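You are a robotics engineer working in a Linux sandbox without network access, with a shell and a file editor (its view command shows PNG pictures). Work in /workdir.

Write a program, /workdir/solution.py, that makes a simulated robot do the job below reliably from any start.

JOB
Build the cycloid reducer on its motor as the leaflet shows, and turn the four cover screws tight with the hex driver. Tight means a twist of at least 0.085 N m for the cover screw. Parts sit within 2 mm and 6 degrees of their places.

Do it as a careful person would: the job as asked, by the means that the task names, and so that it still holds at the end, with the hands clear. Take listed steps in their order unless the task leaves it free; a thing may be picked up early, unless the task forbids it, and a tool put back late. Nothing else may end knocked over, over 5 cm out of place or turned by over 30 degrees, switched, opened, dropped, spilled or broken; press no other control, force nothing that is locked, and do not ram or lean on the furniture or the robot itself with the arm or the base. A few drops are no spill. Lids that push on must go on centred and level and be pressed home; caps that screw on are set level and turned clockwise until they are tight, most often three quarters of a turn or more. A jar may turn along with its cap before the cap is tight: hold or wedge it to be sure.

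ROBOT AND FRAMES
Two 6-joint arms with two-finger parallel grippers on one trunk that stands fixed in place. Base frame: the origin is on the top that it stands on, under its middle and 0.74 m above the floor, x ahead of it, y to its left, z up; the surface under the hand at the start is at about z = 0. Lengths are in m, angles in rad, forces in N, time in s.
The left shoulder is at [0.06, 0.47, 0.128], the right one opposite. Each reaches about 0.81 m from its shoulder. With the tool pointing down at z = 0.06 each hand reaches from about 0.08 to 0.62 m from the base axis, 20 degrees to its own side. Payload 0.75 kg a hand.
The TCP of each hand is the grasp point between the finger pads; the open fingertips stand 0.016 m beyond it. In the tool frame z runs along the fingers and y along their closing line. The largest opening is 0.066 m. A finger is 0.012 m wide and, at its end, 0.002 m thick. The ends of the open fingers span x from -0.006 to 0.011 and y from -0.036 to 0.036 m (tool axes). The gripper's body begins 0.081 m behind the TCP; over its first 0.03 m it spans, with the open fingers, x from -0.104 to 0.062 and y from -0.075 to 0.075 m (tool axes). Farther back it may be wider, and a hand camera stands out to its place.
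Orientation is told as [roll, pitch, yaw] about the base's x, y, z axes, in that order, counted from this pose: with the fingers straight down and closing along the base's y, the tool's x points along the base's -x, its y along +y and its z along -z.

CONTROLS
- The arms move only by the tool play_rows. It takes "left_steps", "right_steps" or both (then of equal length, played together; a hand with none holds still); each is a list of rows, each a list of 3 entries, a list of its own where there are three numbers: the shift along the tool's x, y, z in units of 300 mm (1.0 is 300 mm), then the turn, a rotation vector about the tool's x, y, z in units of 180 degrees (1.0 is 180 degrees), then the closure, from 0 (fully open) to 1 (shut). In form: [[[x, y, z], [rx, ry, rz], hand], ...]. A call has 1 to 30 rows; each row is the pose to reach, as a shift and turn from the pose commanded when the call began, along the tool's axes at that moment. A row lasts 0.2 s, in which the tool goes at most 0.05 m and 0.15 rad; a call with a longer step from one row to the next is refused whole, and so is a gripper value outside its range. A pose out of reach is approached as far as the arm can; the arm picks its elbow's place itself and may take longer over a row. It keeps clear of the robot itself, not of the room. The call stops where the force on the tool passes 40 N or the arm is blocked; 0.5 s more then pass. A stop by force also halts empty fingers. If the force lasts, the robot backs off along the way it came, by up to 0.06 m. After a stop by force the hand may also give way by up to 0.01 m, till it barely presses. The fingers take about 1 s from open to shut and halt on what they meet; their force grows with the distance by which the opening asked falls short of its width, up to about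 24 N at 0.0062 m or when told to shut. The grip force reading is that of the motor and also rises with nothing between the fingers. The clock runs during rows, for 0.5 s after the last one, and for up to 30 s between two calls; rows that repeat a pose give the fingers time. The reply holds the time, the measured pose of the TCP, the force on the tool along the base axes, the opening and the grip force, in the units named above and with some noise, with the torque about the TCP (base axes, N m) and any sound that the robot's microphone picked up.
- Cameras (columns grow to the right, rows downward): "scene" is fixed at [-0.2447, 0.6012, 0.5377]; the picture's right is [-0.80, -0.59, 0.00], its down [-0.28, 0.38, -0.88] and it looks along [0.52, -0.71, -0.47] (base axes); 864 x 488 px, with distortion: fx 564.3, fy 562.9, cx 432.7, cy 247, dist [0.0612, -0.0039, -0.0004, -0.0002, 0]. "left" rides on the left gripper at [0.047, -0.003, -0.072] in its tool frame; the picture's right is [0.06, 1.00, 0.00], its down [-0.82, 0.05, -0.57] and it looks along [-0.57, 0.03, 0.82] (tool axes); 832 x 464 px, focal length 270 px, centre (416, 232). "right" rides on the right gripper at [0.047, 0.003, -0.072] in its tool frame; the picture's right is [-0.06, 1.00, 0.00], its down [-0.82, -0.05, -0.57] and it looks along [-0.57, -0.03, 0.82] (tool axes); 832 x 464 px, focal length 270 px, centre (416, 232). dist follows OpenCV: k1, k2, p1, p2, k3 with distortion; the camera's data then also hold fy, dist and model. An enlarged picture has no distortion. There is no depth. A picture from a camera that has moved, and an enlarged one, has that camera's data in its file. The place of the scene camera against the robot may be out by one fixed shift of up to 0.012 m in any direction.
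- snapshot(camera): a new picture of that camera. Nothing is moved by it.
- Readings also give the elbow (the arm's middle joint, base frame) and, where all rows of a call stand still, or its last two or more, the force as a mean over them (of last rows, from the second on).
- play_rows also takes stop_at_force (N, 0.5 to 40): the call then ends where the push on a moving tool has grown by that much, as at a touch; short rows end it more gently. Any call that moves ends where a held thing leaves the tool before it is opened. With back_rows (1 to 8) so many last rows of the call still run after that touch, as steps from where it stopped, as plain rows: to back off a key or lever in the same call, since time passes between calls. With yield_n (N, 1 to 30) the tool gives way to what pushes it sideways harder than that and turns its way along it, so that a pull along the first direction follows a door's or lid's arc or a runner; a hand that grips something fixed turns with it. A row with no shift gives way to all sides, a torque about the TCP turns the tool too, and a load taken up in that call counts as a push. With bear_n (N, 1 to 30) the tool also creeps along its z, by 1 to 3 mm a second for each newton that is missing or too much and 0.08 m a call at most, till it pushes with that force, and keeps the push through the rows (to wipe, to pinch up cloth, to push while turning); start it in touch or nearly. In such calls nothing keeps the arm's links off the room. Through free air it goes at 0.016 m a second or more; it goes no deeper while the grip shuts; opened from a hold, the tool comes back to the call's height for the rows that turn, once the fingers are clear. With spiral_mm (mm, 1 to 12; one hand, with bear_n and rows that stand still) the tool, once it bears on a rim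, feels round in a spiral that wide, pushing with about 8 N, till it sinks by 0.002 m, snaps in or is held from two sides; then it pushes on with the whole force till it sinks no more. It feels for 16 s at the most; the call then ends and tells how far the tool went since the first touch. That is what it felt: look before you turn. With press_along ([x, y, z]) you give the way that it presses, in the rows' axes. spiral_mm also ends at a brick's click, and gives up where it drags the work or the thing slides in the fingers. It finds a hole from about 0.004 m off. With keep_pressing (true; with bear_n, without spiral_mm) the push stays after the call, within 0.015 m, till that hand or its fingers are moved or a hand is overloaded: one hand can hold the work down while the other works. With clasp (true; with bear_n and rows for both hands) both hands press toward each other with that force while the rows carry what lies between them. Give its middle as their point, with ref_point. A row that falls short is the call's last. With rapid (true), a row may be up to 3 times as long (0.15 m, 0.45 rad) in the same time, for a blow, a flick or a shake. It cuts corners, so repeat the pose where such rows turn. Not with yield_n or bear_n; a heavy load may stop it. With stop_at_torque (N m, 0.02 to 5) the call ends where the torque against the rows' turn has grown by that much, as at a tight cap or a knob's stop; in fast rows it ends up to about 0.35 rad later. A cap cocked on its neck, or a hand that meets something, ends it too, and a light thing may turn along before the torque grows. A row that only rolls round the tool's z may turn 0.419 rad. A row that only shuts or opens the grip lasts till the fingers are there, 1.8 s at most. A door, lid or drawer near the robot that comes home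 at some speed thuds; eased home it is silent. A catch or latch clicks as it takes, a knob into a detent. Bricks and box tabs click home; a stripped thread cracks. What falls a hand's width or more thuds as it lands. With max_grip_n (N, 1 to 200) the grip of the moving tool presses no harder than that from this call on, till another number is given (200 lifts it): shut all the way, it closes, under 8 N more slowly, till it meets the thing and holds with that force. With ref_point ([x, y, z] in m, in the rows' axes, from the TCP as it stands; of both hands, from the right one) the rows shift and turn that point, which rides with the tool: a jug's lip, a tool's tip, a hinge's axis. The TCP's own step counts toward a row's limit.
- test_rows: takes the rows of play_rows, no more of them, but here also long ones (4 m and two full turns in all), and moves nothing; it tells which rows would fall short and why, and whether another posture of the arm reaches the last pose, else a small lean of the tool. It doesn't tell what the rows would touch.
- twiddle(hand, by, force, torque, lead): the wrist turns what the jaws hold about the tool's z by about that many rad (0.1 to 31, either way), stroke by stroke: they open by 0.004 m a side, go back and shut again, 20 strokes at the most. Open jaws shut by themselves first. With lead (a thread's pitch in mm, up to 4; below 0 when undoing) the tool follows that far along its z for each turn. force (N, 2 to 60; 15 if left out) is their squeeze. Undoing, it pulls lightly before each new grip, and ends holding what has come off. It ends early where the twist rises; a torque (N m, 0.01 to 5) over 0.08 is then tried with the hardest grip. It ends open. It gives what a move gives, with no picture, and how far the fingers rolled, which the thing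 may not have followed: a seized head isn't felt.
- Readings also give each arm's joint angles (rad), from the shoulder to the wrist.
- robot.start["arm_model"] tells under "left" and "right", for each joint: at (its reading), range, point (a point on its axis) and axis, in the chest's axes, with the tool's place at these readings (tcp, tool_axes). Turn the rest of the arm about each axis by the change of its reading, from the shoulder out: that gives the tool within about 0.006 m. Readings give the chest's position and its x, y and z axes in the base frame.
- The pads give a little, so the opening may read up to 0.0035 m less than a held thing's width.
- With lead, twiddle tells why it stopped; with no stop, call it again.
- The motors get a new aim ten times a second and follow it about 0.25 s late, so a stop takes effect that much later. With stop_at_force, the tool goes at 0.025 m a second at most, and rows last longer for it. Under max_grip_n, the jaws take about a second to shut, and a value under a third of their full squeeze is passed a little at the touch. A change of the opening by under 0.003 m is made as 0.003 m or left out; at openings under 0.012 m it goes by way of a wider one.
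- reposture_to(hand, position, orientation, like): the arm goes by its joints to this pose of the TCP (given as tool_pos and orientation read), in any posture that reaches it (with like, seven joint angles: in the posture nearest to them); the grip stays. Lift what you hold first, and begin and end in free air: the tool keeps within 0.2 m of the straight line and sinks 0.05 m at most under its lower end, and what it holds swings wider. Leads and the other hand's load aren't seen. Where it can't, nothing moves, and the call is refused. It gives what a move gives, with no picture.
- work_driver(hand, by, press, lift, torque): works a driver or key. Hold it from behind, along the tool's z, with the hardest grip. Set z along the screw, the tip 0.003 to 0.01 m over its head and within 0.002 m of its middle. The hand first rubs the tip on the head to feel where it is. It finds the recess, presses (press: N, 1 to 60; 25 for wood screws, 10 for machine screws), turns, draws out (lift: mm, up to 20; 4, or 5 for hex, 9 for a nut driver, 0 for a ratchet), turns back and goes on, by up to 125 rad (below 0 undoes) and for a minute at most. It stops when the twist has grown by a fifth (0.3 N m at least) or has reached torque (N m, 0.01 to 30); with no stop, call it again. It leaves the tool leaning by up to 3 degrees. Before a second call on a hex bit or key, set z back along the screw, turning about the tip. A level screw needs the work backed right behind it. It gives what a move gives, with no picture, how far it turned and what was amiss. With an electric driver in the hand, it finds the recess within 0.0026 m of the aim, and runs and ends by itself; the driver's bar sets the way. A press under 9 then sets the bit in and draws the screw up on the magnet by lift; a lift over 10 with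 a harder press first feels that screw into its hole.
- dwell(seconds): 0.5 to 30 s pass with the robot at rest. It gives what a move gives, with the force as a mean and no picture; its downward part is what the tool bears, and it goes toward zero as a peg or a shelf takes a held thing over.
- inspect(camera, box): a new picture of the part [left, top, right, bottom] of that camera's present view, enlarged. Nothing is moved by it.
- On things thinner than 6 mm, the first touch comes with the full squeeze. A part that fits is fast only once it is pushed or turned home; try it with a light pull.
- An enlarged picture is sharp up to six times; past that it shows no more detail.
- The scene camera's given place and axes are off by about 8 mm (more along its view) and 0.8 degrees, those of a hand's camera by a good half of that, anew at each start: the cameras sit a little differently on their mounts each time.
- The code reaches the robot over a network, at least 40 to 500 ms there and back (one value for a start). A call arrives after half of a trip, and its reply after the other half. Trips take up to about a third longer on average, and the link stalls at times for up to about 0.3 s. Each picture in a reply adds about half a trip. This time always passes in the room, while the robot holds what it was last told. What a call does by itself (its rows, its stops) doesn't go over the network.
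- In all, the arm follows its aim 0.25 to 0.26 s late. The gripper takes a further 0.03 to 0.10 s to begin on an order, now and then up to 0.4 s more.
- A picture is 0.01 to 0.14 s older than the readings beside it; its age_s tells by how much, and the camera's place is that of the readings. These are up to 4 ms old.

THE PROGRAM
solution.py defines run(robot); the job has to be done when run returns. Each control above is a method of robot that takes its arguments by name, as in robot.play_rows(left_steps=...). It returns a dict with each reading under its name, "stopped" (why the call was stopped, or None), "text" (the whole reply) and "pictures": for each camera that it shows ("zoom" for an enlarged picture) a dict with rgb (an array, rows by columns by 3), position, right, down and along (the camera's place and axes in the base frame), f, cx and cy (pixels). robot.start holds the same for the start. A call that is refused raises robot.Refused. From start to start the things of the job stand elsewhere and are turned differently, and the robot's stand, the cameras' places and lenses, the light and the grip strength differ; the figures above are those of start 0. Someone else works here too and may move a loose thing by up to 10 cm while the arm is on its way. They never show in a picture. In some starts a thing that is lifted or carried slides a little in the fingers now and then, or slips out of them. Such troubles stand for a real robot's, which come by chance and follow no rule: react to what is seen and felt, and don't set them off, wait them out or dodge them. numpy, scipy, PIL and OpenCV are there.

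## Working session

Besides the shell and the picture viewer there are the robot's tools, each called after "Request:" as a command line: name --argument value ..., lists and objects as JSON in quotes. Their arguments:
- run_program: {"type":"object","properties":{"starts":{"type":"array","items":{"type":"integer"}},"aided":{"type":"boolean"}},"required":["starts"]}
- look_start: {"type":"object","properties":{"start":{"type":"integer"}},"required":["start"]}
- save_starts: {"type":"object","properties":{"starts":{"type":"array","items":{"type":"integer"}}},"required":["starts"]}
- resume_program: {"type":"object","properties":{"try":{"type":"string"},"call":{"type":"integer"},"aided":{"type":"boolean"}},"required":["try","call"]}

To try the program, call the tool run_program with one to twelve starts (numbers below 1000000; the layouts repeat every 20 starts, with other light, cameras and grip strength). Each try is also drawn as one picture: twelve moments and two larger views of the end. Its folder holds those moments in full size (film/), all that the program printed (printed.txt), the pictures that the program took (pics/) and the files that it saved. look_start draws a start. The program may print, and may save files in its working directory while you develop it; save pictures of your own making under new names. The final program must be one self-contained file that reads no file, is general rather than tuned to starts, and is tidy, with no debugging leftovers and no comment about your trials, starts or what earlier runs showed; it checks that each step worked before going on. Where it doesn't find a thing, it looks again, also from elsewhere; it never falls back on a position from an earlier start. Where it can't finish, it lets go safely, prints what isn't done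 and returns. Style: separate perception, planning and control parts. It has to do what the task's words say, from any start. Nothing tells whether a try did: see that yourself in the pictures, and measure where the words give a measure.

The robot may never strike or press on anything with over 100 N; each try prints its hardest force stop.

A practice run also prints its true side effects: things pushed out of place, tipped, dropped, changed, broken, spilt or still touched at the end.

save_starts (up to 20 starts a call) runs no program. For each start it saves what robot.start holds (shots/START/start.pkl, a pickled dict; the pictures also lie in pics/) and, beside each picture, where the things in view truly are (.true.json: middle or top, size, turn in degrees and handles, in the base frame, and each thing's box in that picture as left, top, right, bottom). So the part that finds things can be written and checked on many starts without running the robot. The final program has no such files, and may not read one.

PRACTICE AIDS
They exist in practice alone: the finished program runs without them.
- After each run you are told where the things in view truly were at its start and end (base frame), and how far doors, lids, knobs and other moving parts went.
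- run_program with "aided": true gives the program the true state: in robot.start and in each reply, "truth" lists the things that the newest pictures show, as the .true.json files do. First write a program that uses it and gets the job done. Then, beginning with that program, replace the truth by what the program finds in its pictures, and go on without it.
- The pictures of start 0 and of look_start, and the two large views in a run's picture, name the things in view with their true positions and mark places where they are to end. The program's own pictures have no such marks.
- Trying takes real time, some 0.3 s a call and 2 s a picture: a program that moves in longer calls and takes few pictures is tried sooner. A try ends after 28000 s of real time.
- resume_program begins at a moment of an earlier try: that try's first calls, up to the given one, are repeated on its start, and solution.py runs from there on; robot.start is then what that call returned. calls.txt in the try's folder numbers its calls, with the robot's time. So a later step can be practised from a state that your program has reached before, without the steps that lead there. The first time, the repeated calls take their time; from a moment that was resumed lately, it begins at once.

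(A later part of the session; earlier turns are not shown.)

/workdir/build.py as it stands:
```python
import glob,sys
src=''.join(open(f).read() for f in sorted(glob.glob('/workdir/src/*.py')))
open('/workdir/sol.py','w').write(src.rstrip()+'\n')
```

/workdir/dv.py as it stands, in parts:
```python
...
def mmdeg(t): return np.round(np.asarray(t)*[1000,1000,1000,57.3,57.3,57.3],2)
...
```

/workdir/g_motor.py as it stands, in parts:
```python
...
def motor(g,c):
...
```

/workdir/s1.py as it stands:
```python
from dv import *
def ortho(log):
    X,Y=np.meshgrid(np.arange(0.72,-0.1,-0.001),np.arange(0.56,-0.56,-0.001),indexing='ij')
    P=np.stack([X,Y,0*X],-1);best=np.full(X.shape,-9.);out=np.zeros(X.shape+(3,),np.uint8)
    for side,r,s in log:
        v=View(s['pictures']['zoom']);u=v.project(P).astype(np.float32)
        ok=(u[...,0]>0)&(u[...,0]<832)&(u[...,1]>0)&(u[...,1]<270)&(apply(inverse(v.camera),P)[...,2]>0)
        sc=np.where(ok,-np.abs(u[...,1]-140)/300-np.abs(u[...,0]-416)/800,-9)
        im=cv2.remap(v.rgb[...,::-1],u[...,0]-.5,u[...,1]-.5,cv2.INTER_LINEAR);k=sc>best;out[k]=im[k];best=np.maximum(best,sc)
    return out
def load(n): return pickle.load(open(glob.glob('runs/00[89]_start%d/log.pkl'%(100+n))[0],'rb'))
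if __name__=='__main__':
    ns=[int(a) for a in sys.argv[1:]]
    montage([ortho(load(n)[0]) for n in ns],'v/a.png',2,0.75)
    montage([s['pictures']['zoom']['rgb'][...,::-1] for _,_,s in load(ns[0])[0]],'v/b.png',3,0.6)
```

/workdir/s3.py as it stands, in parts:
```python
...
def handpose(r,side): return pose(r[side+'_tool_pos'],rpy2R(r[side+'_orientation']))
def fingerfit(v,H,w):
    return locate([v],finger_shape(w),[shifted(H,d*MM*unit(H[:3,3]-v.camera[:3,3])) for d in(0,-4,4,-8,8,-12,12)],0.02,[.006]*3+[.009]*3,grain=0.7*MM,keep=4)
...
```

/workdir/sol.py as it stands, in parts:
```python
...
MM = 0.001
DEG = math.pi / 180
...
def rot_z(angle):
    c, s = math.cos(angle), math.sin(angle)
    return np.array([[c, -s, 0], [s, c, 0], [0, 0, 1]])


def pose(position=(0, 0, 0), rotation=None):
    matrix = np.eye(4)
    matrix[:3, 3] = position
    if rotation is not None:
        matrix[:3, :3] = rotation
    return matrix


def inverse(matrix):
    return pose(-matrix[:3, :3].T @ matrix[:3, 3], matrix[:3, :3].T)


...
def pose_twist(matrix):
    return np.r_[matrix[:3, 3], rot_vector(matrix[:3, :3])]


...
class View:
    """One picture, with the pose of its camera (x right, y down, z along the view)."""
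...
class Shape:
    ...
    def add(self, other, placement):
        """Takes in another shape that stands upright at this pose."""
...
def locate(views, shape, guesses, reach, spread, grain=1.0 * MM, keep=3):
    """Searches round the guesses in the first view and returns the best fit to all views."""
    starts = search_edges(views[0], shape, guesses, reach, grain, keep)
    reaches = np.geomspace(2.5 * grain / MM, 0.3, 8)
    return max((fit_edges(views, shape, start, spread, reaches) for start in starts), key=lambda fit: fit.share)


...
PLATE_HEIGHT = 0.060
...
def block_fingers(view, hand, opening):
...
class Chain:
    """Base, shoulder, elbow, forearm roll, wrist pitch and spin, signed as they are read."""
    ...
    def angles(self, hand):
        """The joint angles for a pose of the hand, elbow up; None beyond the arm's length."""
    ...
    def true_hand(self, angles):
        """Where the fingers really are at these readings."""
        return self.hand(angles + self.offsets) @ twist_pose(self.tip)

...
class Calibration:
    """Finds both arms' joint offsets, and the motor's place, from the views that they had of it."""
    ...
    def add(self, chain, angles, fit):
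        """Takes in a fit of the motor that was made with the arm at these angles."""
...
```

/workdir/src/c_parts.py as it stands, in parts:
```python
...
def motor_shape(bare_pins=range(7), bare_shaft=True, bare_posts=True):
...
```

```bash
cd /workdir; cat devlib.py dv.py exp.py solution.py; cat s3.py | head -60; ls runs runs/007*|head -40
```

```text
import numpy as np, cv2, time, pickle, math
from scipy.spatial.transform import Rotation as Rot
R0=np.diag([-1.,1.,-1.])
def rpy2R(o): return Rot.from_euler('xyz',o).as_matrix()@R0
def rv(R): return Rot.from_matrix(R).as_rotvec()
def Rv(v): return Rot.from_rotvec(v).as_matrix()
class Arm:
    def __init__(s,robot,side):
        s.robot=robot; s.side=side; s.take(robot.start); s.cp=s.p.copy(); s.cR=s.R.copy(); s.g=0.
    def take(s,r):
        s.r=r; s.p=np.array(r[s.side+'_tool_pos']); s.R=rpy2R(r[s.side+'_orientation'])
        s.w=r[s.side+'_grip_width']; s.F=np.array(r[s.side+'_force'])
    def rows(s,p,R,g,step=0.045,astep=0.14,hold=0):
        d=s.cR.T@(p-s.cp); w=rv(s.cR.T@R)
        n=max(1,int(math.ceil(max(np.linalg.norm(d)/step,np.linalg.norm(w)/astep))))
        rows=[[list(d*k/n/0.3),list(w*k/n/math.pi),g] for k in range(1,n+1)]
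        return rows+[rows[-1]]*hold
    def go(s,p,R=None,g=None,step=0.045,hold=0,**kw):
        p=np.array(p,float); R=s.cR if R is None else R; g=s.g if g is None else g
        rows=s.rows(p,R,g,step,hold=hold)
        t=time.time()
        r=s.robot.play_rows(**{s.side+'_steps':rows},**kw)
        s.take(r); s.cp=p; s.cR=R; s.g=g
        print(s.side,'go',np.round(p,4),'err',np.round((s.p-p)*1000,1),np.round(np.degrees(rv(s.R@R.T)),2),'F',s.F,'w',s.w,r['stopped'],'t',r['time'],'real %.1f'%(time.time()-t),list(r['pictures']))
        return r
def proj(pic,P):
    d=np.atleast_2d(P)-pic['position']
    x=d@pic['right'];y=d@pic['down'];z=d@pic['along']
    u=x/z;v=y/z
    if 'dist' in pic:
        k=pic['dist'];r2=u*u+v*v;s=1+k[0]*r2+k[1]*r2*r2
        u,v=u*s+2*k[2]*u*v+k[3]*(r2+2*u*u),v*s+k[2]*(r2+2*v*v)+2*k[3]*u*v
    return np.c_[pic['cx']+pic['f']*u,pic['cy']+pic.get('fy',pic['f'])*v]
def zoom(robot,cam,c,z):
    W,H=(864,488) if cam=='scene' else (832,464)
    w,h=W/z/2,H/z/2
    x=np.clip(c[0],w,W-w);y=np.clip(c[1],h,H-h)
    return robot.inspect(camera=cam,box=[float(x-w),float(y-h),float(x+w),float(y+h)])['pictures']['zoom']
def truth(r,name): return [t for t in r['truth'] if name in t['name']]
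def save(name,pic):
    cv2.imwrite(name+'.png',pic['rgb'][...,::-1]); pickle.dump(pic,open(name+'.pkl','wb'))

UP,FORE,TOOL,BEND=0.30585,0.30,0.1997,0.1960
def rx(a): c,s=math.cos(a),math.sin(a); return np.array([[1,0,0],[0,c,-s],[0,s,c]])
def ry(a): c,s=math.cos(a),math.sin(a); return np.array([[c,0,s],[0,1,0],[-s,0,c]])
def rz(a): c,s=math.cos(a),math.sin(a); return np.array([[c,-s,0],[s,c,0],[0,0,1]])
class Kin:
    def __init__(s,side):
        s.sg=-1 if side=='left' else 1
        s.S=np.array([0.06,-0.47*s.sg,0.128])
        s.m=np.array([s.sg,1,1,s.sg,1,s.sg])
    def frames(s,q):
        q=np.array(q)*s.m
        R1=rz(q[0]); R2=R1@ry(q[1]); E=s.S+R2@ry(BEND)@[0,0,UP]
        R3=R2@ry(q[2]); W=E+R3@[0,0,FORE]; R4=R3@rz(q[3]); R5=R4@ry(q[4]); R6=R5@rz(q[5])
        P=W+R6@[0,0,TOOL]
        ax=np.array([R1[:,2],R1[:,1],R1[:,1],R3[:,2],R4[:,1],R5[:,2]])*s.m[:,None]
        return P,R6,np.array([s.S,s.S,E,W,W,W]),ax
    def fk(s,q): return s.frames(q)[:2]
    def jac(s,q):
        P,R,o,ax=s.frames(q)
        return np.vstack([np.cross(ax,P-o).T,ax.T])
    def ik(s,p,R):
        W=p-R[:,2]*TOOL-s.S; a=math.atan2(W[1],W[0]); h=math.hypot(W[0],W[1]); d=np.linalg.norm(W)
        if d>=UP+FORE: return None
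        el=math.acos((d*d-UP*UP-FORE*FORE)/(2*UP*FORE))
        u=math.atan2(h,W[2])-math.atan2(FORE*math.sin(el),UP+FORE*math.cos(el))
        q2=u-BEND;q3=el+BEND
        M=(rz(a)@ry(q2+q3)).T@R
        return np.array([a,q2,q3,math.atan2(M[1,2],M[0,2]),math.acos(M[2,2]),math.atan2(M[2,1],-M[2,0])])*s.m
def R2rpy(R): return Rot.from_matrix(R@R0.T).as_euler('xyz')
def q6(r,side): return np.array(r[side+'_joint angles'])[[0,1,3,4,5,6]]
def q7(q): return [q[0],q[1],0.,q[2],q[3],q[4],q[5]]
"""dev helpers on top of sol"""
import pickle,glob,json,sys,time
from sol import *
from montage import montage
np.set_printoptions(linewidth=200,suppress=True,precision=4)
def overlay(view,shape,T,im=None,col=(255,0,255),r=14):
    im=view.rgb[...,::-1].copy() if im is None else im
    _,px,_=visible_edges(view,shape,T)
    for u in px: cv2.circle(im,tuple(np.round((u-0.5)*16).astype(int).tolist()),r,col,-1,cv2.LINE_AA,4)
    return im
def darkmask(v,th=50):
    g=cv2.GaussianBlur(v.rgb.max(2),(0,0),1.5)<th
    g=cv2.morphologyEx(g.astype(np.uint8),cv2.MORPH_OPEN,np.ones((int(v.f/20),)*2,np.uint8))
    v.blocked=cv2.dilate(g,np.ones((7,7),np.uint8)); return v
def mmdeg(t): return np.round(np.asarray(t)*[1000,1000,1000,57.3,57.3,57.3],2)
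def loadpic(f):
    j=json.load(open(f[:-4]+'.json')); p={k:(np.array(v) if isinstance(v,list) else v) for k,v in j.items()}; p['rgb']=cv2.imread(f)[...,::-1].copy(); return p
import sys,os,pickle
from sol import *
from devlib import R2rpy,q7,zoom,save
np.set_printoptions(linewidth=200,suppress=True,precision=2)
class X:
    def __init__(s,robot,side):
        s.robot=robot;s.side=side;s.ch=Chain(side);s.g=0.;s.note(robot.start);s.cmd=s.T.copy()
    def note(s,r):
        s.r=r;s.T=pose(r[s.side+'_tool_pos'],Rotation.from_euler('xyz',r[s.side+'_orientation']).as_matrix()@FINGERS_DOWN)
        s.q=s.ch.angles(s.T);s.w=r[s.side+'_grip_width'];s.F=np.array(r[s.side+'_force']);return r
    def jump(s,T):
        s.note(s.robot.reposture_to(hand=s.side,position=T[:3,3].tolist(),orientation=R2rpy(T[:3,:3]).tolist(),like=q7(s.ch.angles(T).tolist())));s.cmd=T.copy()
    def play(s,poses,g=None,**kw):
        s.g=s.g if g is None else g;rows=[]
        for p in poses:
            t=pose_twist(inverse(s.cmd)@p);rows.append([(t[:3]/.3).tolist(),(t[3:]/math.pi).tolist(),s.g])
        r=s.note(s.robot.play_rows(**{s.side+'_steps':rows},**kw));s.cmd=poses[-1].copy();return r
    def playq(s,qs,**kw): return s.play([s.ch.hand(q) for q in qs],**kw)
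    def line(s,T,step=.045,g=None,hold=0,**kw):
        d=difference(T,s.cmd);n=max(1,math.ceil(max(norm(d[:3])/step,norm(d[3:])/.14)))
        return s.play([between(s.cmd,T,(k+1)/n) for k in range(n)]+[T]*hold,g,**kw)
    def dwell(s,t): return s.note(s.robot.dwell(seconds=t))
import sys
sys.path.insert(0,'/workdir')
from exp import *
def run(robot):
    X(robot,'right').jump(pose([.3,-.44,.32],hand_rotation(0)))
    A=X(robot,'left');rng=np.random.default_rng(1);log=[]
    A.jump(pose([.3,.3,.3],hand_rotation(0)))
    for P,lean in(([.30,0.0,.16],-.35),([.28,.12,.16],0)):
        G=pose(P,hand_rotation(heading(np.array(P)-A.ch.shoulder),lean));A.jump(G);q0=A.ch.angles(G)
        down=np.linalg.solve(A.ch.jacobian(q0),[0,0,-1,0,0,0]);print('down',down)
        sg=np.where(np.abs(down)>0.3,np.sign(down),1)
        for name,amp,n,hold in(('a',1,3,0),('a',.7,3,0),('a',1.5,5,0),('s',1,4,0),('d',1,6,0),('d',.8,13,0),('f',1.3,28,0)):
            E=[]
            for k in range(6):
                q=q0+rng.normal(0,.002,6);b=sg*np.array([.025,.05,.035,.03,.03,.03])*amp
                if name=='a': qs=[q-b/2,q-b,q-b,q-b]+[q-b*(1-(i+1)/n) for i in range(n)]
                elif name=='s': qs=[q-b/2,q-b,q-b,q-b]+[q-b*x for x in(.6,.3,.12,.04,0)]
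                elif name=='f': qs=[q+b*(-1)**(i+1)*(1-i/n)*.6 for i in range(n)]+[q]
                else: qs=[q+b*(-1)**(i+1)*(1-i/n)*.8 for i in range(n) for _ in range(2)]+[q]
                A.playq(qs,rapid=name in 'df');e=q-A.q;A.dwell(1);e2=q-A.q;A.dwell(2);E.append(np.r_[e,e2,q-A.q])
            E=np.array(E)*1000;J=A.ch.jacobian(q0)
            print(name,amp,n,'lag',E[:,:6].mean(0).round(1),'sd',E[:,:6].std(0).round(1),'xyz sd',(E[:,6:12]@J.T)[:,:3].std(0),'creep1',((E[:,6:12]-E[:,:6])@J.T)[:,:3].mean(0),'creep3',((E[:,12:]-E[:,6:12])@J.T)[:,:3].mean(0))
from s1 import *
from devlib import rpy2R
NAMES={'ring roller':'roller','eccentric cam':'cam','cycloid disc':'disc','output flange':'flange','output bearing':'bearing','reducer cover':'cover','cover screw':'screw','stubby hex driver':'driver','leaflet':'leaflet'}
def handpose(r,side): return pose(r[side+'_tool_pos'],rpy2R(r[side+'_orientation']))
def fingerfit(v,H,w):
    return locate([v],finger_shape(w),[shifted(H,d*MM*unit(H[:3,3]-v.camera[:3,3])) for d in(0,-4,4,-8,8,-12,12)],0.02,[.006]*3+[.009]*3,grain=0.7*MM,keep=4)
if __name__=='__main__':
  out={}
  for n in range(20):
    log,sc=load(n);T={}
    for side,r,s in log:
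        for t in s['truth']: T[(NAMES[t['name']],tuple(np.round(t['centre'][:2],2)))]=t
    res=[];t0=time.time();fs=[]
    for side,r,s in log:
        v=View(s['pictures']['zoom']);H=handpose(r,side);w=r[side+'_grip_width']
        f=fingerfit(v,H,w);mount=inverse(f.pose)@v.camera;fs.append((f.share,mount[:3,3]*1000))
        v.camera=H@mount;block_fingers(v,H,w);m=colour_masks(v)
        res.append((side,H,mount,v,{k:spot(v,m,k) for k in PATTERNS}))
    print(n,'%.1fs'%(time.time()-t0),np.round([f[0] for f in fs],2),np.round(np.ptp([f[1] for f in fs[:5]],axis=0),1),np.round(np.ptp([f[1] for f in fs[5:]],axis=0),1))
    for x in res: x[3]._blurred={}
    pickle.dump((res,list(T.items())),open('v/sv%d.pkl'%n,'wb'))
runs:
002_start1
003_start1
004_start1
005_start1
005_start25
006_start1
007_start1
007_start21
007_start41
007_start61
008_start100
008_start101
008_start102
008_start103
008_start104
008_start105
008_start106
008_start107
008_start108
008_start109
009_start110
009_start111
009_start112
009_start113
009_start114
009_start115
009_start116
009_start117
009_start118
009_start119
010_start3
011_start3

runs/007_start1:
calls.txt
f_left_0_full.pkl
f_left_0_full.png
f_left_0_z.pkl
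f_left_0_z.png
```

View /workdir/start0/pics/000_scene.png

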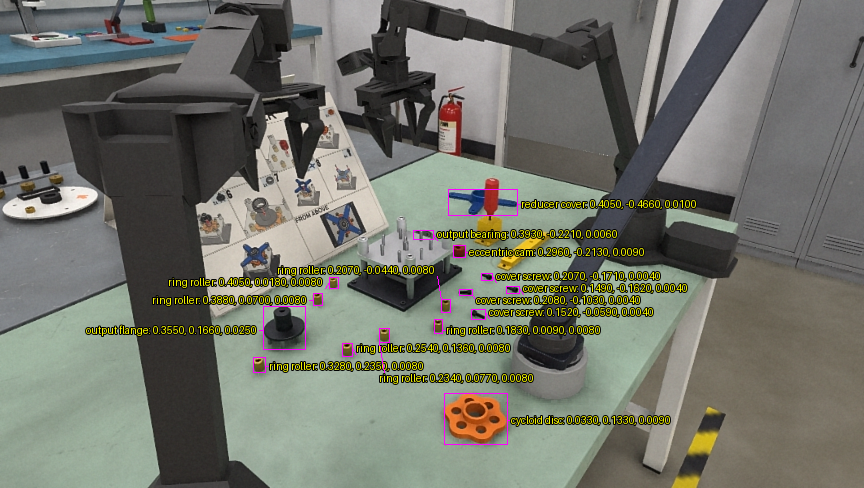

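```bash
cd /workdir; ls runs/004_start1/*.png | xargs -n1 basename | tr '\n' ' '; ls runs/003_start1/*.png runs/005_start1/*.png runs/006_start1/*.png runs/002_start1/*.png| head -70 | tr '\n' ' '; ls runs/007_start1 | tr '\n' ' '; cat montage.py; cat geo.py
```

```text
bearing0.png bearing0_full.png bearing1.png bearing1_full.png cam0.png cam0_full.png cam1.png cam1_full.png cover0.png cover0_full.png cover1.png cover1_full.png disc0.png disc0_full.png disc1.png disc1_full.png film.png flange0.png flange0_full.png flange1.png flange1_full.png motor0.png motor0_full.png motor1.png motor1_full.png motor2.png motor2_full.png motor3.png motor3_full.png motor4.png motor4_full.png roller0.png roller0_full.png roller1.png roller1_full.png screw0.png screw0_full.png screw1.png screw1_full.png runs/002_start1/film.png runs/002_start1/leaf_a.png runs/002_start1/leaf_all.png runs/002_start1/leaf_b.png runs/002_start1/leaf_c.png runs/002_start1/leaf_d.png runs/002_start1/leaf_e.png runs/002_start1/motor.png runs/003_start1/film.png runs/005_start1/film.png runs/006_start1/film.png runs/006_start1/v0_full.png runs/006_start1/v0_mid.png runs/006_start1/v0_pin4.png runs/006_start1/v0_pin5.png runs/006_start1/v0_post0.png runs/006_start1/v0_post2.png runs/006_start1/v0_shaft.png runs/006_start1/v1_full.png runs/006_start1/v1_mid.png runs/006_start1/v1_pin1.png runs/006_start1/v1_pin4.png runs/006_start1/v1_post1.png runs/006_start1/v1_post2.png runs/006_start1/v1_shaft.png runs/006_start1/v2_full.png runs/006_start1/v2_mid.png runs/006_start1/v2_pin1.png runs/006_start1/v2_pin5.png runs/006_start1/v2_post1.png runs/006_start1/v2_post2.png runs/006_start1/v2_shaft.png runs/006_start1/v3_full.png runs/006_start1/v3_mid.png runs/006_start1/v3_pin3.png runs/006_start1/v3_pin4.png runs/006_start1/v3_post1.png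 runs/006_start1/v3_post2.png runs/006_start1/v3_shaft.png runs/006_start1/v4_full.png runs/006_start1/v4_mid.png runs/006_start1/v4_pin2.png runs/006_start1/v4_pin5.png runs/006_start1/v4_post1.png runs/006_start1/v4_post3.png runs/006_start1/v4_shaft.png runs/006_start1/v5_full.png runs/006_start1/v5_mid.png runs/006_start1/v5_pin1.png runs/006_start1/v5_pin4.png runs/006_start1/v5_post1.png runs/006_start1/v5_post2.png runs/006_start1/v5_shaft.png runs/006_start1/v6_full.png runs/006_start1/v6_mid.png runs/006_start1/v6_pin0.png runs/006_start1/v6_pin4.png runs/006_start1/v6_post1.png runs/006_start1/v6_post2.png runs/006_start1/v6_shaft.png runs/006_start1/v7_full.png runs/006_start1/v7_mid.png runs/006_start1/v7_pin2.png runs/006_start1/v7_pin5.png runs/006_start1/v7_post0.png runs/006_start1/v7_post3.png runs/006_start1/v7_shaft.png calls.txt f_left_0_full.pkl f_left_0_full.png f_left_0_z.pkl f_left_0_z.png f_left_100_full.pkl f_left_100_full.png f_left_100_z.pkl f_left_100_z.png f_left_30_full.pkl f_left_30_full.png f_left_30_z.pkl f_left_30_z.png f_left_60_full.pkl f_left_60_full.png f_left_60_z.pkl f_left_60_z.png f_left_85_full.pkl f_left_85_full.png f_left_85_z.pkl f_left_85_z.png f_right_0_full.pkl f_right_0_full.png f_right_0_z.pkl f_right_0_z.png f_right_100_full.pkl f_right_100_full.png f_right_100_z.pkl f_right_100_z.png f_right_30_full.pkl f_right_30_full.png f_right_30_z.pkl f_right_30_z.png f_right_60_full.pkl f_right_60_full.png f_right_60_z.pkl f_right_60_z.png f_right_85_full.pkl f_right_85_full.png f_right_85_z.pkl f_right_85_z.png film film.png log.pkl pics printed.txt solution.py import sys,cv2,numpy as np
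def montage(files,out,cols=2,scale=1.0):
    ims=[cv2.imread(f) if isinstance(f,str) else f for f in files]
    h=max(i.shape[0] for i in ims); w=max(i.shape[1] for i in ims)
    rows=(len(ims)+cols-1)//cols
    M=np.zeros((rows*h,cols*w,3),np.uint8)
    for k,i in enumerate(ims):
        M[k//cols*h:k//cols*h+i.shape[0],k%cols*w:k%cols*w+i.shape[1]]=i
    if scale!=1: M=cv2.resize(M,None,fx=scale,fy=scale,interpolation=cv2.INTER_AREA if scale<1 else cv2.INTER_CUBIC)
    cv2.imwrite(out,M)
if __name__=='__main__':
    montage(sys.argv[4:],sys.argv[1],int(sys.argv[2]),float(sys.argv[3]))
"""dev: parametric edge fit for measuring geometry"""
import numpy as np,cv2,pickle,math
from scipy.optimize import least_squares
from devlib import Rv,rv,rz
def campose(p): return np.array([p['right'],p['down'],p['along']]).T, np.array(p['position'])
def orth(R): u,_,v=np.linalg.svd(R); return u@v
def project(p,R,c,P):
    d=(P-c)@R
    return np.c_[p['cx']+p['f']*d[:,0]/d[:,2],p['cy']+p['f']*d[:,1]/d[:,2]]
def circle(x,y,r,z,n=36,a0=0,a1=2*np.pi):
    t=a0+(np.arange(n)+.5)*(a1-a0)/n
    return np.c_[x+r*np.cos(t),y+r*np.sin(t),np.full(n,z)],np.c_[-np.sin(t),np.cos(t),np.zeros(n)]
def sil(x,y,r,z0,z1,c,n=8):
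    d=c[:2]-[x,y]; a=math.atan2(d[1],d[0]); b=math.acos(min(1,r/np.linalg.norm(d)))
    z=z0+(z1-z0)*(np.arange(n)+.5)/n
    P=np.vstack([np.c_[np.full(n,x+r*np.cos(a+s*b)),np.full(n,y+r*np.sin(a+s*b)),z] for s in(-1,1)])
    return P,np.tile([0,0,1.],(2*n,1))
def line(a,b,n=20):
    a=np.array(a,float);b=np.array(b,float);t=((np.arange(n)+.5)/n)[:,None]
    return a+(b-a)*t,np.tile((b-a)/np.linalg.norm(b-a),(n,1))
def hidden(P,c,cyl,m=0.00005):
    h=np.zeros(len(P),bool);D=c-P
    dz=np.where(np.abs(D[:,2])<1e-9,1e-9,D[:,2])
    for x,y,r,z0,z1 in cyl:
        ta=(z0+m-P[:,2])/dz;tb=(z1-m-P[:,2])/dz
        t0=np.maximum(np.minimum(ta,tb),0);t1=np.minimum(np.maximum(ta,tb),1)
        o=P[:,:2]-[x,y];t=np.clip(-(o*D[:,:2]).sum(1)/(D[:,:2]**2).sum(1),t0,t1)
        h|=(t1>t0)&(np.linalg.norm(o+t[:,None]*D[:,:2],axis=1)<r-m)
    return h
def search(img,uv,nrm,rng,along=3,smooth=1.0):
    k=np.arange(-int(rng+3),int(rng+3)+1,1.0); tg=np.c_[-nrm[:,1],nrm[:,0]]
    prof=0
    for s in range(-along,along+1):
        X=uv[:,None,:]+k[None,:,None]*nrm[:,None,:]+s*tg[:,None,:]-0.5
        prof=prof+cv2.remap(img,X[...,0].astype(np.float32),X[...,1].astype(np.float32),cv2.INTER_LINEAR,borderMode=cv2.BORDER_REPLICATE)
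    prof/=2*along+1
    from scipy.ndimage import gaussian_filter1d
    g=np.linalg.norm(gaussian_filter1d(prof,smooth,axis=1,order=1),axis=2)
    pk=np.zeros_like(g);pk[:,1:-1]=np.where((g[:,1:-1]>=g[:,:-2])&(g[:,1:-1]>g[:,2:]),g[:,1:-1],0)
    sc=np.sqrt(pk)*np.exp(-0.5*(k/(0.7*rng))**2)*(np.abs(k)<=rng)*(pk>2.0)
    i=np.clip(sc.argmax(1),1,len(k)-2);r=np.arange(len(i))
    a,b,c=g[r,i-1],g[r,i],g[r,i+1]
    return k[i]+np.clip(0.5*(a-c)/np.minimum(a-2*b+c,-1e-6),-1,1),np.where(sc.max(1)>0,b,0)
def fit(views,poses,model,par,free,ranges,prior=None,verbose=True,free_pose=True):
    """views: list of (pic,pose index); poses: list of (R,c) camera in the object frame; model(par,c)->(dict name->(P,T)),cyl; ranges in mm"""
    par=dict(par);poses=list(poses)
    for rng in ranges:
        M=[]
        for p,i in views:
            R,c=poses[i];E,cyl=model(par,c)
            P=np.vstack([e[0] for e in E.values()]);T=np.vstack([e[1] for e in E.values()])
            nm=np.concatenate([[k.split('#')[0]]*len(e[0]) for k,e in E.items()])
            uv=project(p,R,c,P);t=project(p,R,c,P+1e-4*T)-uv;t/=np.linalg.norm(t,axis=1)[:,None]+1e-12;n=np.c_[-t[:,1],t[:,0]]
            H,W=p['rgb'].shape[:2];z=((P-c)@R)[:,2]
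            ok=~hidden(P,c,cyl)&(uv[:,0]>5)&(uv[:,0]<W-5)&(uv[:,1]>5)&(uv[:,1]<H-5)&(z>0)
            if 'mask' in p:
                ii=np.where(ok)[0];ok[ii]&=~p['mask'][uv[ii,1].astype(int),uv[ii,0].astype(int)]
            idx=np.where(ok)[0]
            if not len(idx): M.append(None);continue
            s=p['f']/np.median(z[idx])/1000
            off,g=search(p['rgb'].astype(np.float32),uv[idx],n[idx],max(2,rng*s),smooth=max(0.8,rng*s/8))
            k=g>0;idx=idx[k]
            M.append((idx,uv[idx]+off[k,None]*n[idx],n[idx],1/(s*max(rng/4,0.5/s)),nm[idx],s))
        def unpack(x):
            q=dict(par)
            for j,k in enumerate(free):q[k]=par[k]+x[j]*1e-3
            ps=[]
            for i,(R,c) in enumerate(poses):
                d=x[len(free)+6*i:len(free)+6*i+6] if free_pose else np.zeros(6);D=Rv(d[3:]*1e-2);piv=np.array([0,0,par.get('piv',0.07)])
                ps.append((D@R,D@(c-piv)+piv+d[:3]*1e-3))
            return q,ps
        def res(x,split=False):
            q,ps=unpack(x);o=[];cache={}
            for (p,i),m in zip(views,M):
                if m is None:continue
                R,c=ps[i]
                if i not in cache: cache[i]=np.vstack([e[0] for e in model(q,c)[0].values()])
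                o.append(((project(p,R,c,cache[i][m[0]])-m[1])*m[2]).sum(1)*(m[3] if not split else 1/m[5]))
            if split:return np.concatenate(o)
            return np.concatenate(o+[x*0.05])
        n=len(free)+6*len(poses)*free_pose;x=np.zeros(n)
        r=res(x);J=np.array([(res(np.eye(n)[j]*1e-2)-r)/1e-2 for j in range(n)]).T
        for it in range(10):
            e=r+J@x;w=1/(1+e*e);w[-n:]=1
            x=-np.linalg.solve(J.T@(J*w[:,None]),J.T@(w*r))
        e=res(x,True);par,poses=unpack(x)
    if verbose:
        nm=np.concatenate([m[4] for m in M if m is not None])
        for k in np.unique(nm): print('  %-10s n=%d med %.3f mad %.3f'%(k,(nm==k).sum(),np.median(e[nm==k]),np.median(np.abs(e[nm==k]))))
        print({k:round(float(par[k])*1000,2) for k in free})
    return par,poses
def draw(p,pose,model,par,col=(255,0,255)):
    R,c=pose;E,cyl=model(par,c);P=np.vstack([e[0] for e in E.values()]);P=P[~hidden(P,c,cyl)]
    im=p['rgb'][...,::-1].copy()
    for u in project(p,R,c,P):
        if np.abs(u).max()<5000: cv2.circle(im,tuple(np.round((u-0.5)*16).astype(int).tolist()),16,col,-1,cv2.LINE_AA,4)
    return im
def dark(p,th=45):
    g=cv2.GaussianBlur(p['rgb'].max(2),(0,0),1.5)<th
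    g=cv2.morphologyEx(g.astype(np.uint8),cv2.MORPH_OPEN,np.ones((int(p['f']/12),)*2,np.uint8))
    return cv2.dilate(g,np.ones((11,11),np.uint8))>0
```

```bash
cd /workdir; R=runs/004_start1; python3 montage.py v/m1.png 3 0.62 $R/roller0.png $R/cam0.png $R/cam1.png $R/disc0.png $R/disc1.png $R/flange1.png $R/bearing1.png $R/cover0.png $R/cover1.png $R/screw0.png $R/motor1.png $R/motor3.png
```

```text
(no output)
```

View /workdir/v/m1.png

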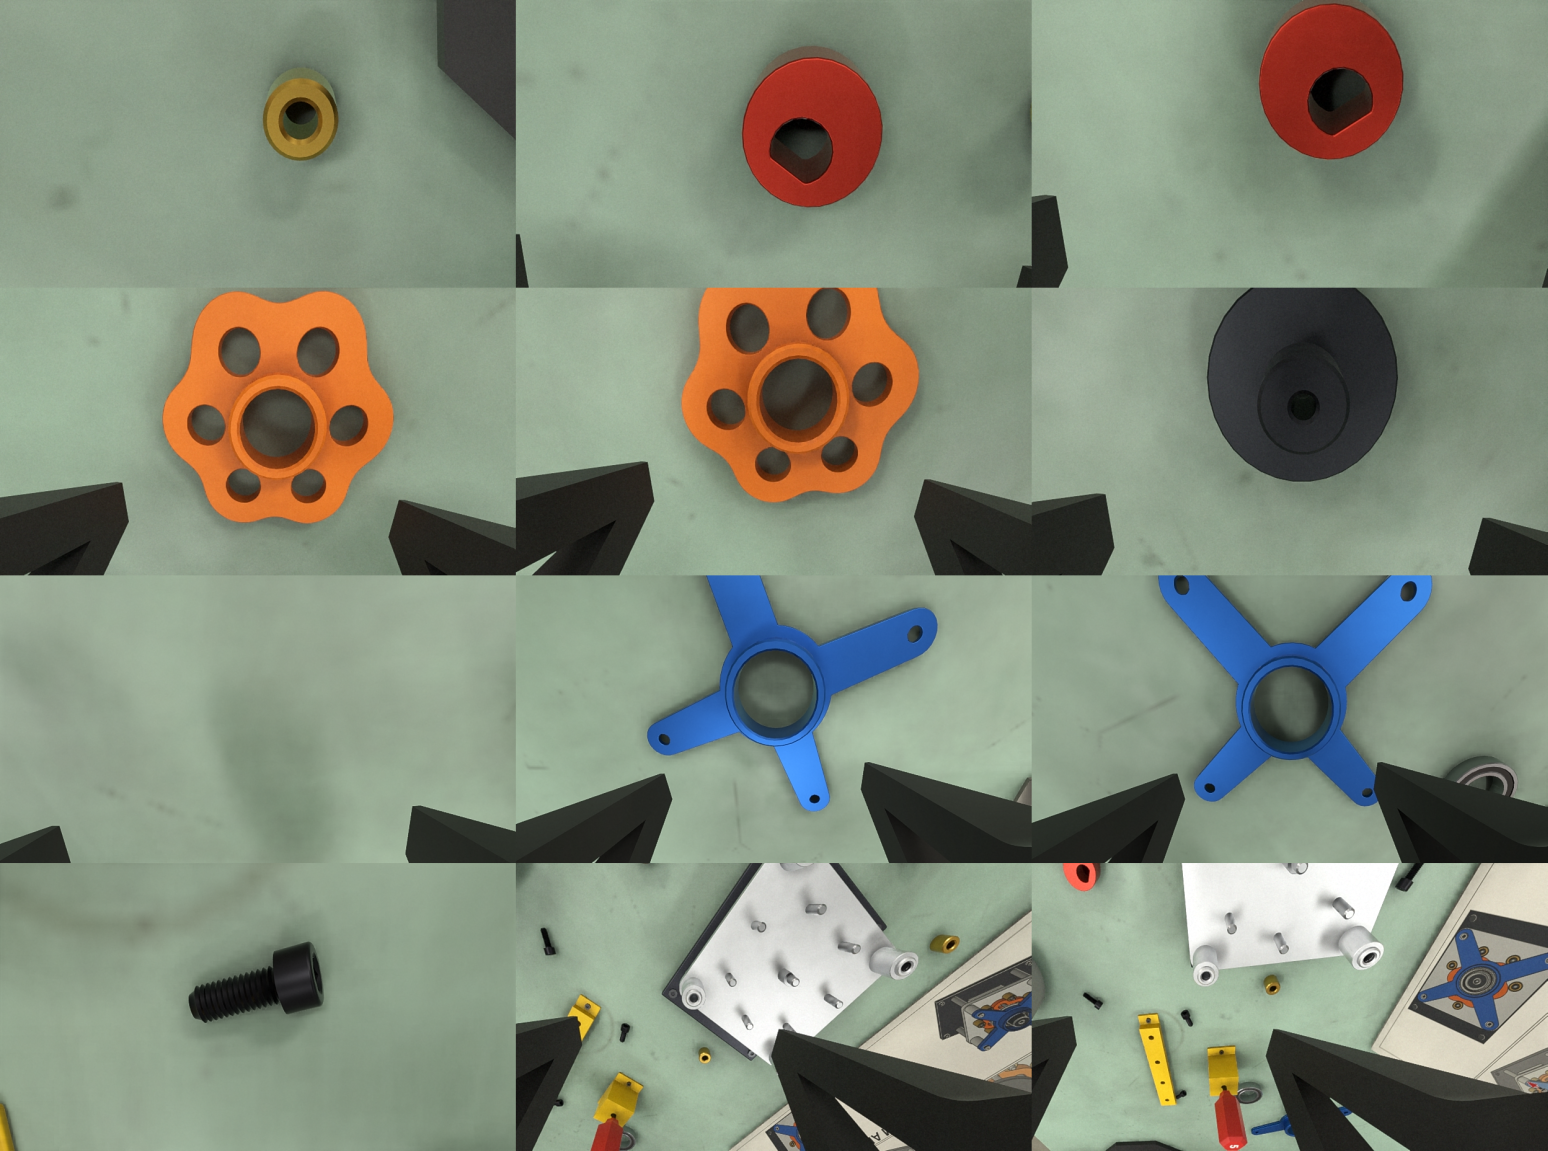

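View /workdir/runs/002_start1/leaf_all.png

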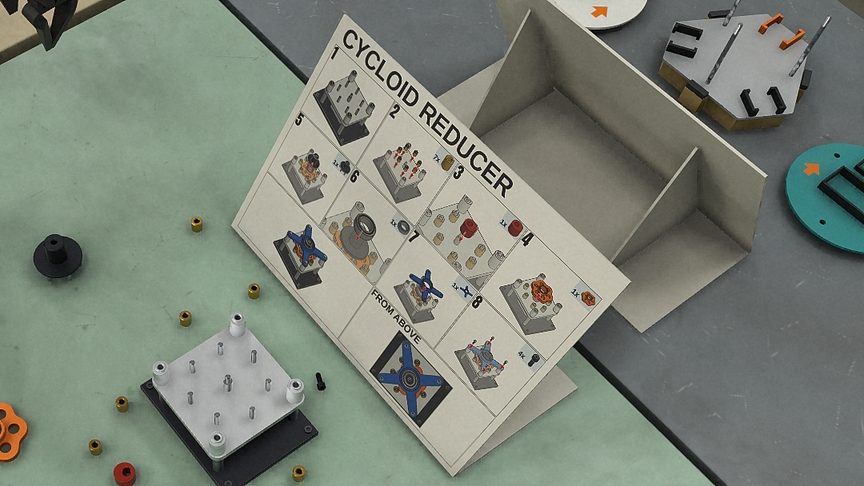

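```bash
cd /workdir; cat runs/007_start1/solution.py | head -60; cat t3.py | head -70
```

```text
import sys,os
sys.path.insert(0,'/workdir')
from devlib import *
def run(robot):
    rng=np.random.default_rng(3);log=[]
    M=np.array([0.2705,0.0718,0.07])
    for side in('left','right'):
        K=Kin(side);A=Arm(robot,side)
        def goto(p,R):
            q=K.ik(p,R)
            try: r=robot.reposture_to(hand=side,position=list(p),orientation=list(R2rpy(R)),like=q7(q))
            except robot.Refused as e: print(e); return None
            A.take(r);A.cp=p;A.cR=R
            return robot.dwell(seconds=1)
        other=Kin('right' if side=='left' else 'left')
        if side=='left': robot.reposture_to(hand='right',position=[0.3,-0.47,0.3],orientation=[0,0,0])
        goto(np.array([0.22,-0.3*K.sg,0.2]),rpy2R([0,0.5,0]))
        for g in(0,0.3,0.6,0.85,1,0):
            r=A.go(A.cp,g=g,hold=6)
            s=robot.snapshot(camera=side)['pictures'][side];s['w']=A.w;save('f_%s_%d_full'%(side,g*100),s)
            s=zoom(robot,side,(416,200),2.5);s['w']=A.w;save('f_%s_%d_z'%(side,g*100),s)
        n=0
        while n<36:
            p=np.array([rng.uniform(0.12,0.42),-K.sg*rng.uniform(-0.1,0.35),rng.uniform(0.16,0.27)])
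            if n%3 and np.linalg.norm(p[:2]-M[:2])>0.17: continue
            R=Rv(np.r_[rng.normal(0,0.25 if n%2 else 0.03,2),0])@rpy2R([0,0,rng.uniform(-3.14,3.14)])
            q=K.ik(p,R)
            if q is None or abs(q[5])>2.9 or q[4]>2.15 or q[4]<0.4 or q[2]<0.4 or R[2,2]>-0.8: continue
            c=p+R@[0.047,0,-0.072];d=R.T@(M-c);z=d@[-0.57,0,0.82];u=270*d[1]/z;v=232+270*(d@[-0.82,0,-0.57])/z
            if z<0 or not((abs(u)<250 and 70<v<130) or (abs(u)<30 and 130<v<300)): continue
            r=goto(p,R)
            if r is None: continue
            n+=1
            s=zoom(robot,side,(416+u,v),float(np.clip(z/0.2*2.0,1.5,4.5)))
            log.append((side,q,r,s))
        goto(np.array([0.3,-0.47*K.sg,0.3]),rpy2R([0,0,0]))
    pickle.dump(log,open('log.pkl','wb'))
from dv import *
from devlib import Kin,rpy2R
from scipy.optimize import least_squares
D=pickle.load(open('v/cal.pkl','rb'))
def grav(K,q):
    P,R,o,ax=K.frames(q)
    # unit gravity torques of point masses: elbow, wrist, hand
    H=P-R[:,2]*0.11
    t=lambda X:np.einsum('ij,ij->i',ax,np.cross(X-o,[0,0,-1.]))
    return t(o[2])*[1,1,0,0,0,0]*1.0+t(o[3])*[1,1,1,0,0,0]*0.5+t(H)*1.0
for st,o in D.items():
  for side in('left','right'):
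    K=Kin(side);d=[x for x in o if x[0]==side and x[5]>0.55]
    mounts=[inverse(pose(x[2][side+'_tool_pos'],rpy2R(x[2][side+'_orientation'])))@x[3] for x in d]
    Mt=pose(np.mean([m[:3,3] for m in mounts],0),Rotation.from_matrix([m[:3,:3] for m in mounts]).mean().as_matrix())
    if st==1: print(Mt)
    Q=[]
    for x in d:
        T=x[3]@inverse(Mt);Q.append(K.ik(T[:3,3],T[:3,:3]))
    G=[grav(K,q) for q in Q]
    def res(p,raw=False):
        out=[]
        for x,q,g in zip(d,Q,G):
            P,R=K.fk(q+p[:6]+p[6:12]*g)
            C=pose(P,R)@twist_pose(p[12:18])@Mt
            est=C@inverse(x[3])@x[4]
            e=pose_twist(inverse(est)@pose([.2705+p[18],.0718+p[19],.058+p[21]],rot_z(-np.pi/2+p[20])))
            out.append(e if raw else e/[.001,.001,.001,.004,.004,.004])
        if raw: return np.array(out)
        return np.r_[np.concatenate(out),p/np.r_[[0.05]*6,[0.1]*6,[.005]*3,[.008]*3,.002,.002,.01,.001]]
    s=least_squares(res,np.zeros(22),loss='soft_l1');p=s.x
    e=res(p,True)
    print(st,side,len(d),'off',np.round(p[:6]*57.3,1),'flex',np.round(p[6:12]*57.3,1),'mount',mmdeg(p[12:18]),np.round(p[18:]*1000,1))
    print('     raw',mmdeg(np.sqrt((res(p*0,True)**2).mean(0))),'rms',mmdeg(np.sqrt((e**2).mean(0))))
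```

```bash
cd /workdir; python3 build.py; cat > t4.py <<'E'
from dv import *
from s3 import handpose,fingerfit
def fitmotor(v,guess,reach):
    return locate([v],motor_shape(),guess,reach,[.01,.01,.01,.06,.06,.1],grain=1.5*MM)
for st in (1,21,41,61):
    log=pickle.load(open('runs/007_start%d/log.pkl'%st,'rb'))
    chains=[Chain('left'),Chain('right')];cal=Calibration(chains);mount={}
    for side in('left','right'):
        p=pickle.load(open('runs/007_start%d/f_%s_0_z.pkl'%(st,side),'rb'));v=View(p)
        s,q,r,z=[l for l in log if l[0]==side][0]
        nominal=inverse(handpose(r,side))@View(z).camera
        # finger picture: camera pose relative to the reported camera is the same for each zoom centre only up to rotation; use log picture instead
        ms=[]
        for s,q,r,z in [l for l in log if l[0]==side]:
            v=View(z);f=fingerfit(v,handpose(r,side),r[side+'_grip_width'])
            if f.share>.85 and f.count>90: ms.append(inverse(f.pose)@v.camera)
            if len(ms)>1:break
        mount[side]=ms[0];print(side,mmdeg(pose_twist(inverse(nominal)@ms[0])),mmdeg(pose_twist(inverse(ms[1])@ms[0])))
    for ch,side in zip(chains,('left','right')):
        for k,(s,q,r,z) in enumerate([l for l in log if l[0]==side][:16]):
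            v=View(z);q=ch.angles(handpose(r,side));H=ch.true_hand(q);v.camera=H@mount[side];block_fingers(v,H,r[side+'_grip_width'])
            M=cal.motor if cal.motor is not None else pose([.27,.07,PLATE_HEIGHT],rot_z(-math.pi/2))
            t=time.time()
            f=fitmotor(v,[M@pose(rotation=rot_z(a)) for a in (0,-.05,.05,-.1,.1)],0.03 if k<3 else 0.008)
            e=mmdeg(pose_twist(inverse(M)@f.pose))
            if f.share>.55: cal.add(ch,q,f)
            if st in(1,41): print(side,k,'%.2f'%f.share,f.count,e,'%.2fs'%(time.time()-t))
        print(st,side,np.round(ch.offsets/DEG,2),mmdeg(ch.tip),cal.motor[:3,3])
E
python3 t4.py 2>&1 | cut -c1-150
```

```text
left [ 0.37  6.87  7.73  0.43 -0.04 -0.23] [-0.27  0.03 -0.01 -0.01  0.15 -0.05]
right [ 3.15 -1.2   1.09 -0.12 -0.13 -0.07] [ 0.15 -0.02 -0.1  -0.04 -0.07  0.04]
left 0 0.87 754 [-12.02   0.99  -0.06  -0.19   1.27  -2.97] 0.10s
left 1 0.88 1286 [ 6.86 -1.43  0.19  0.38  0.79  0.31] 0.12s
left 2 0.81 1302 [-0.06 -0.52 -0.51 -0.03 -0.02  0.05] 0.12s
left 3 0.89 872 [ 0.33 -0.53  0.05  0.23  0.14 -0.04] 0.09s
left 4 0.84 1100 [-0.86 -0.04 -0.31 -0.16 -0.06  0.06] 0.10s
left 5 0.83 863 [-0.18  0.1  -0.08 -0.11  0.04  0.04] 0.10s
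left 6 0.80 880 [ 0.12 -0.23  0.07 -0.03  0.11 -0.01] 0.10s
left 7 0.86 902 [-0.13 -0.53 -0.02 -0.06  0.14 -0.03] 0.11s
left 8 0.85 1035 [-0.11  0.06  0.14 -0.07 -0.02 -0.06] 0.11s
left 9 0.84 851 [ 0.03 -0.15  0.26 -0.02 -0.12 -0.03] 0.10s
left 10 0.86 1267 [-0.24  0.08 -0.23  0.02  0.17  0.02] 0.12s
left 11 0.80 1142 [-0.04  0.23  0.02  0.03 -0.06 -0.03] 0.12s
left 12 0.84 857 [ 0.04 -0.39 -0.25 -0.16 -0.03 -0.05] 0.11s
left 13 0.76 1186 [ 0.   -0.45 -0.44 -0.02 -0.01 -0.05] 0.12s
left 14 0.83 665 [-0.22  0.19 -0.11  0.02  0.02 -0.01] 0.11s
left 15 0.84 954 [-0.03  0.23 -0.2   0.04  0.05  0.07] 0.11s
1 left [ 0.   -0.03  0.05  0.41 -1.32  2.8 ] [-0.07  0.11 -0.39  0.25  0.07 -0.01] [0.273  0.0695 0.06  ]
right 0 0.82 1311 [-3.86 -4.84  3.43 -1.02  1.04 -1.47] 0.12s
right 1 0.83 758 [-1.56 -1.73  0.21 -0.22  0.43 -0.13] 0.10s
right 2 0.77 893 [-0.1  -0.76  0.12 -0.17 -0.01  0.06] 0.09s
right 3 0.84 970 [-0.3   0.46  1.1  -0.03  0.15  0.06] 0.09s
right 4 0.83 945 [ 0.21  0.39  0.29 -0.02  0.13  0.06] 0.09s
right 5 0.87 539 [-0.08  0.34 -0.14  0.09  0.13  0.06] 0.08s
right 6 0.83 1158 [ 0.03 -0.5   0.38 -0.15  0.01  0.01] 0.10s
right 7 0.85 1219 [ 0.23 -0.31 -0.14  0.   -0.09  0.04] 0.11s
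right 8 0.82 634 [ 0.22  0.04  0.22 -0.13  0.04  0.04] 0.09s
right 9 0.84 1284 [ 0.41  0.87 -0.54  0.09  0.03 -0.02] 0.11s
right 10 0.87 888 [-0.14 -0.64  0.35 -0.13  0.08  0.06] 0.10s
right 11 0.79 930 [-0.54 -0.3   0.3  -0.04  0.12  0.09] 0.10s
right 12 0.83 673 [ 0.    0.08 -0.49  0.03  0.1   0.04] 0.09s
right 13 0.77 1101 [-0.15 -0.01  0.91 -0.13  0.08  0.05] 0.10s
right 14 0.81 1137 [ 0.13  0.12 -0.43  0.04  0.03  0.06] 0.11s
right 15 0.87 985 [-0.05  0.23  0.66 -0.14  0.18  0.03] 0.10s
1 right [ 0.27  0.19  0.07 -1.79  0.2  -1.85] [-0.21 -0.06 -0.26 -0.27 -0.11 -0.01] [0.2714 0.068  0.06  ]
left [-2.65  0.47 -5.23 -0.04  0.29  0.29] [ 0.08  0.11  0.08  0.09 -0.05  0.01]
right [ 1.6   1.6   6.5  -0.01 -0.07  0.31] [ 0.57 -0.1  -0.15 -0.11 -0.32  0.04]
21 left [ 0.   -0.06  0.06  0.44 -1.33  2.88] [-0.08 -0.05 -0.5   0.15 -0.21 -0.01] [0.2729 0.0694 0.06  ]
21 right [ 0.29  0.23  0.01 -1.8   0.23 -1.86] [-0.14 -0.11 -0.38 -0.32 -0.07 -0.01] [0.2713 0.0681 0.06  ]
left [-3.8  -2.98 -1.64 -0.3   0.34  0.1 ] [ 0.13  0.17  0.04  0.12 -0.07  0.  ]
right [  3.1   -5.08 -11.27   0.27  -0.28  -0.02] [-0.07  0.29 -0.43  0.06  0.03 -0.  ]
left 0 0.79 922 [-12.69   0.54   0.08  -0.33   1.54  -2.97] 0.10s
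left 1 0.86 1310 [ 7.82 -2.69 -0.17  0.06  0.6   0.25] 0.12s
left 2 0.78 1301 [-0.74 -0.53 -0.76 -0.03  0.15 -0.02] 0.12s
left 3 0.84 962 [-0.4  -0.63  0.2   0.11  0.18 -0.07] 0.10s
left 4 0.82 1136 [-0.06 -0.04 -0.21 -0.14 -0.14 -0.04] 0.11s
left 5 0.82 1068 [-0.16  0.17  0.03 -0.12  0.02 -0.  ] 0.11s
left 6 0.83 999 [-0.1  -0.06 -0.06 -0.05  0.26  0.07] 0.11s
left 7 0.89 986 [-0.32  0.07  0.37  0.01  0.18  0.03] 0.11s
left 8 0.80 1115 [ 0.01  0.13  0.01 -0.09  0.03 -0.01] 0.11s
left 9 0.83 997 [ 0.21 -0.15  0.1   0.03 -0.17  0.02] 0.11s
left 10 0.87 1258 [ 0.02  0.05  0.09 -0.03  0.08  0.02] 0.12s
left 11 0.81 1205 [-0.   -0.16 -0.23 -0.05 -0.18  0.02] 0.12s
left 12 0.83 934 [ 0.25 -0.04 -0.29 -0.1  -0.05 -0.03] 0.11s
left 13 0.79 1025 [ 0.42 -0.19 -0.27 -0.08 -0.02 -0.09] 0.11s
left 14 0.83 952 [ 0.16  0.1   0.01  0.02 -0.03 -0.02] 0.11s
left 15 0.87 977 [ 0.12 -0.14  0.17  0.05 -0.08 -0.01] 0.11s
41 left [-0.01 -0.03  0.02  0.43 -1.3   2.88] [-0.03 -0.02 -0.54  0.1  -0.26 -0.01] [0.2731 0.0694 0.06  ]
right 0 0.64 1270 [-4.52 -5.31  3.44 -1.17  1.13 -1.43] 0.12s
right 1 0.68 947 [-1.4  -1.4   0.64 -0.22  0.23  0.02] 0.11s
right 2 0.62 1035 [ 0.3  -0.91  0.32 -0.17 -0.06  0.02] 0.11s
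right 3 0.64 1097 [-0.24 -0.13  0.34 -0.02  0.22  0.03] 0.12s
right 4 0.63 1038 [ 0.03  0.47  0.49 -0.02 -0.12 -0.1 ] 0.12s
right 5 0.66 716 [-0.33  0.18 -0.31  0.06  0.17  0.05] 0.11s
right 6 0.65 1156 [ 0.33 -0.28  1.11 -0.02 -0.1  -0.03] 0.13s
right 7 0.69 1208 [ 0.37  0.28 -0.3   0.08  0.    0.05] 0.13s
right 8 0.74 718 [-0.12 -0.17  0.26 -0.08  0.05 -0.05] 0.12s
right 9 0.67 1281 [ 0.62  0.44 -0.24  0.01  0.12 -0.06] 0.13s
right 10 0.70 969 [ 0.04 -1.04  0.29  0.02 -0.04  0.05] 0.11s
right 11 0.70 978 [-0.64 -0.34  0.69 -0.03  0.26 -0.01] 0.11s
right 12 0.64 793 [ 0.   -0.   -0.35 -0.   -0.   -0.03] 0.11s
right 13 0.60 1197 [-0.02 -0.62  0.47 -0.16  0.04  0.13] 0.12s
right 14 0.64 1278 [ 0.17  0.3   0.15  0.04 -0.13  0.04] 0.12s
right 15 0.76 1152 [-0.2   0.2   0.38 -0.12  0.2   0.06] 0.12s
41 right [ 0.27  0.18  0.11 -1.78  0.15 -1.76] [-0.26 -0.05 -0.59 -0.13 -0.01 -0.01] [0.2714 0.0681 0.06  ]
left [-2.2  -1.53 -2.8  -0.18  0.39  0.24] [ 0.33  0.24  0.05  0.16 -0.18 -0.01]
right [ 8.05  2.91  3.05  0.14 -0.19  0.08] [ 0.01  0.16  0.37  0.21 -0.01 -0.06]
61 left [-0.   -0.05  0.06  0.43 -1.33  2.91] [-0.11 -0.06 -0.35  0.   -0.27 -0.01] [0.2729 0.0694 0.06  ]
61 right [ 0.28  0.23  0.   -1.8   0.24 -1.77] [-0.24  0.02 -0.73 -0.21 -0.05 -0.01] [0.2714 0.068  0.06  ]
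```

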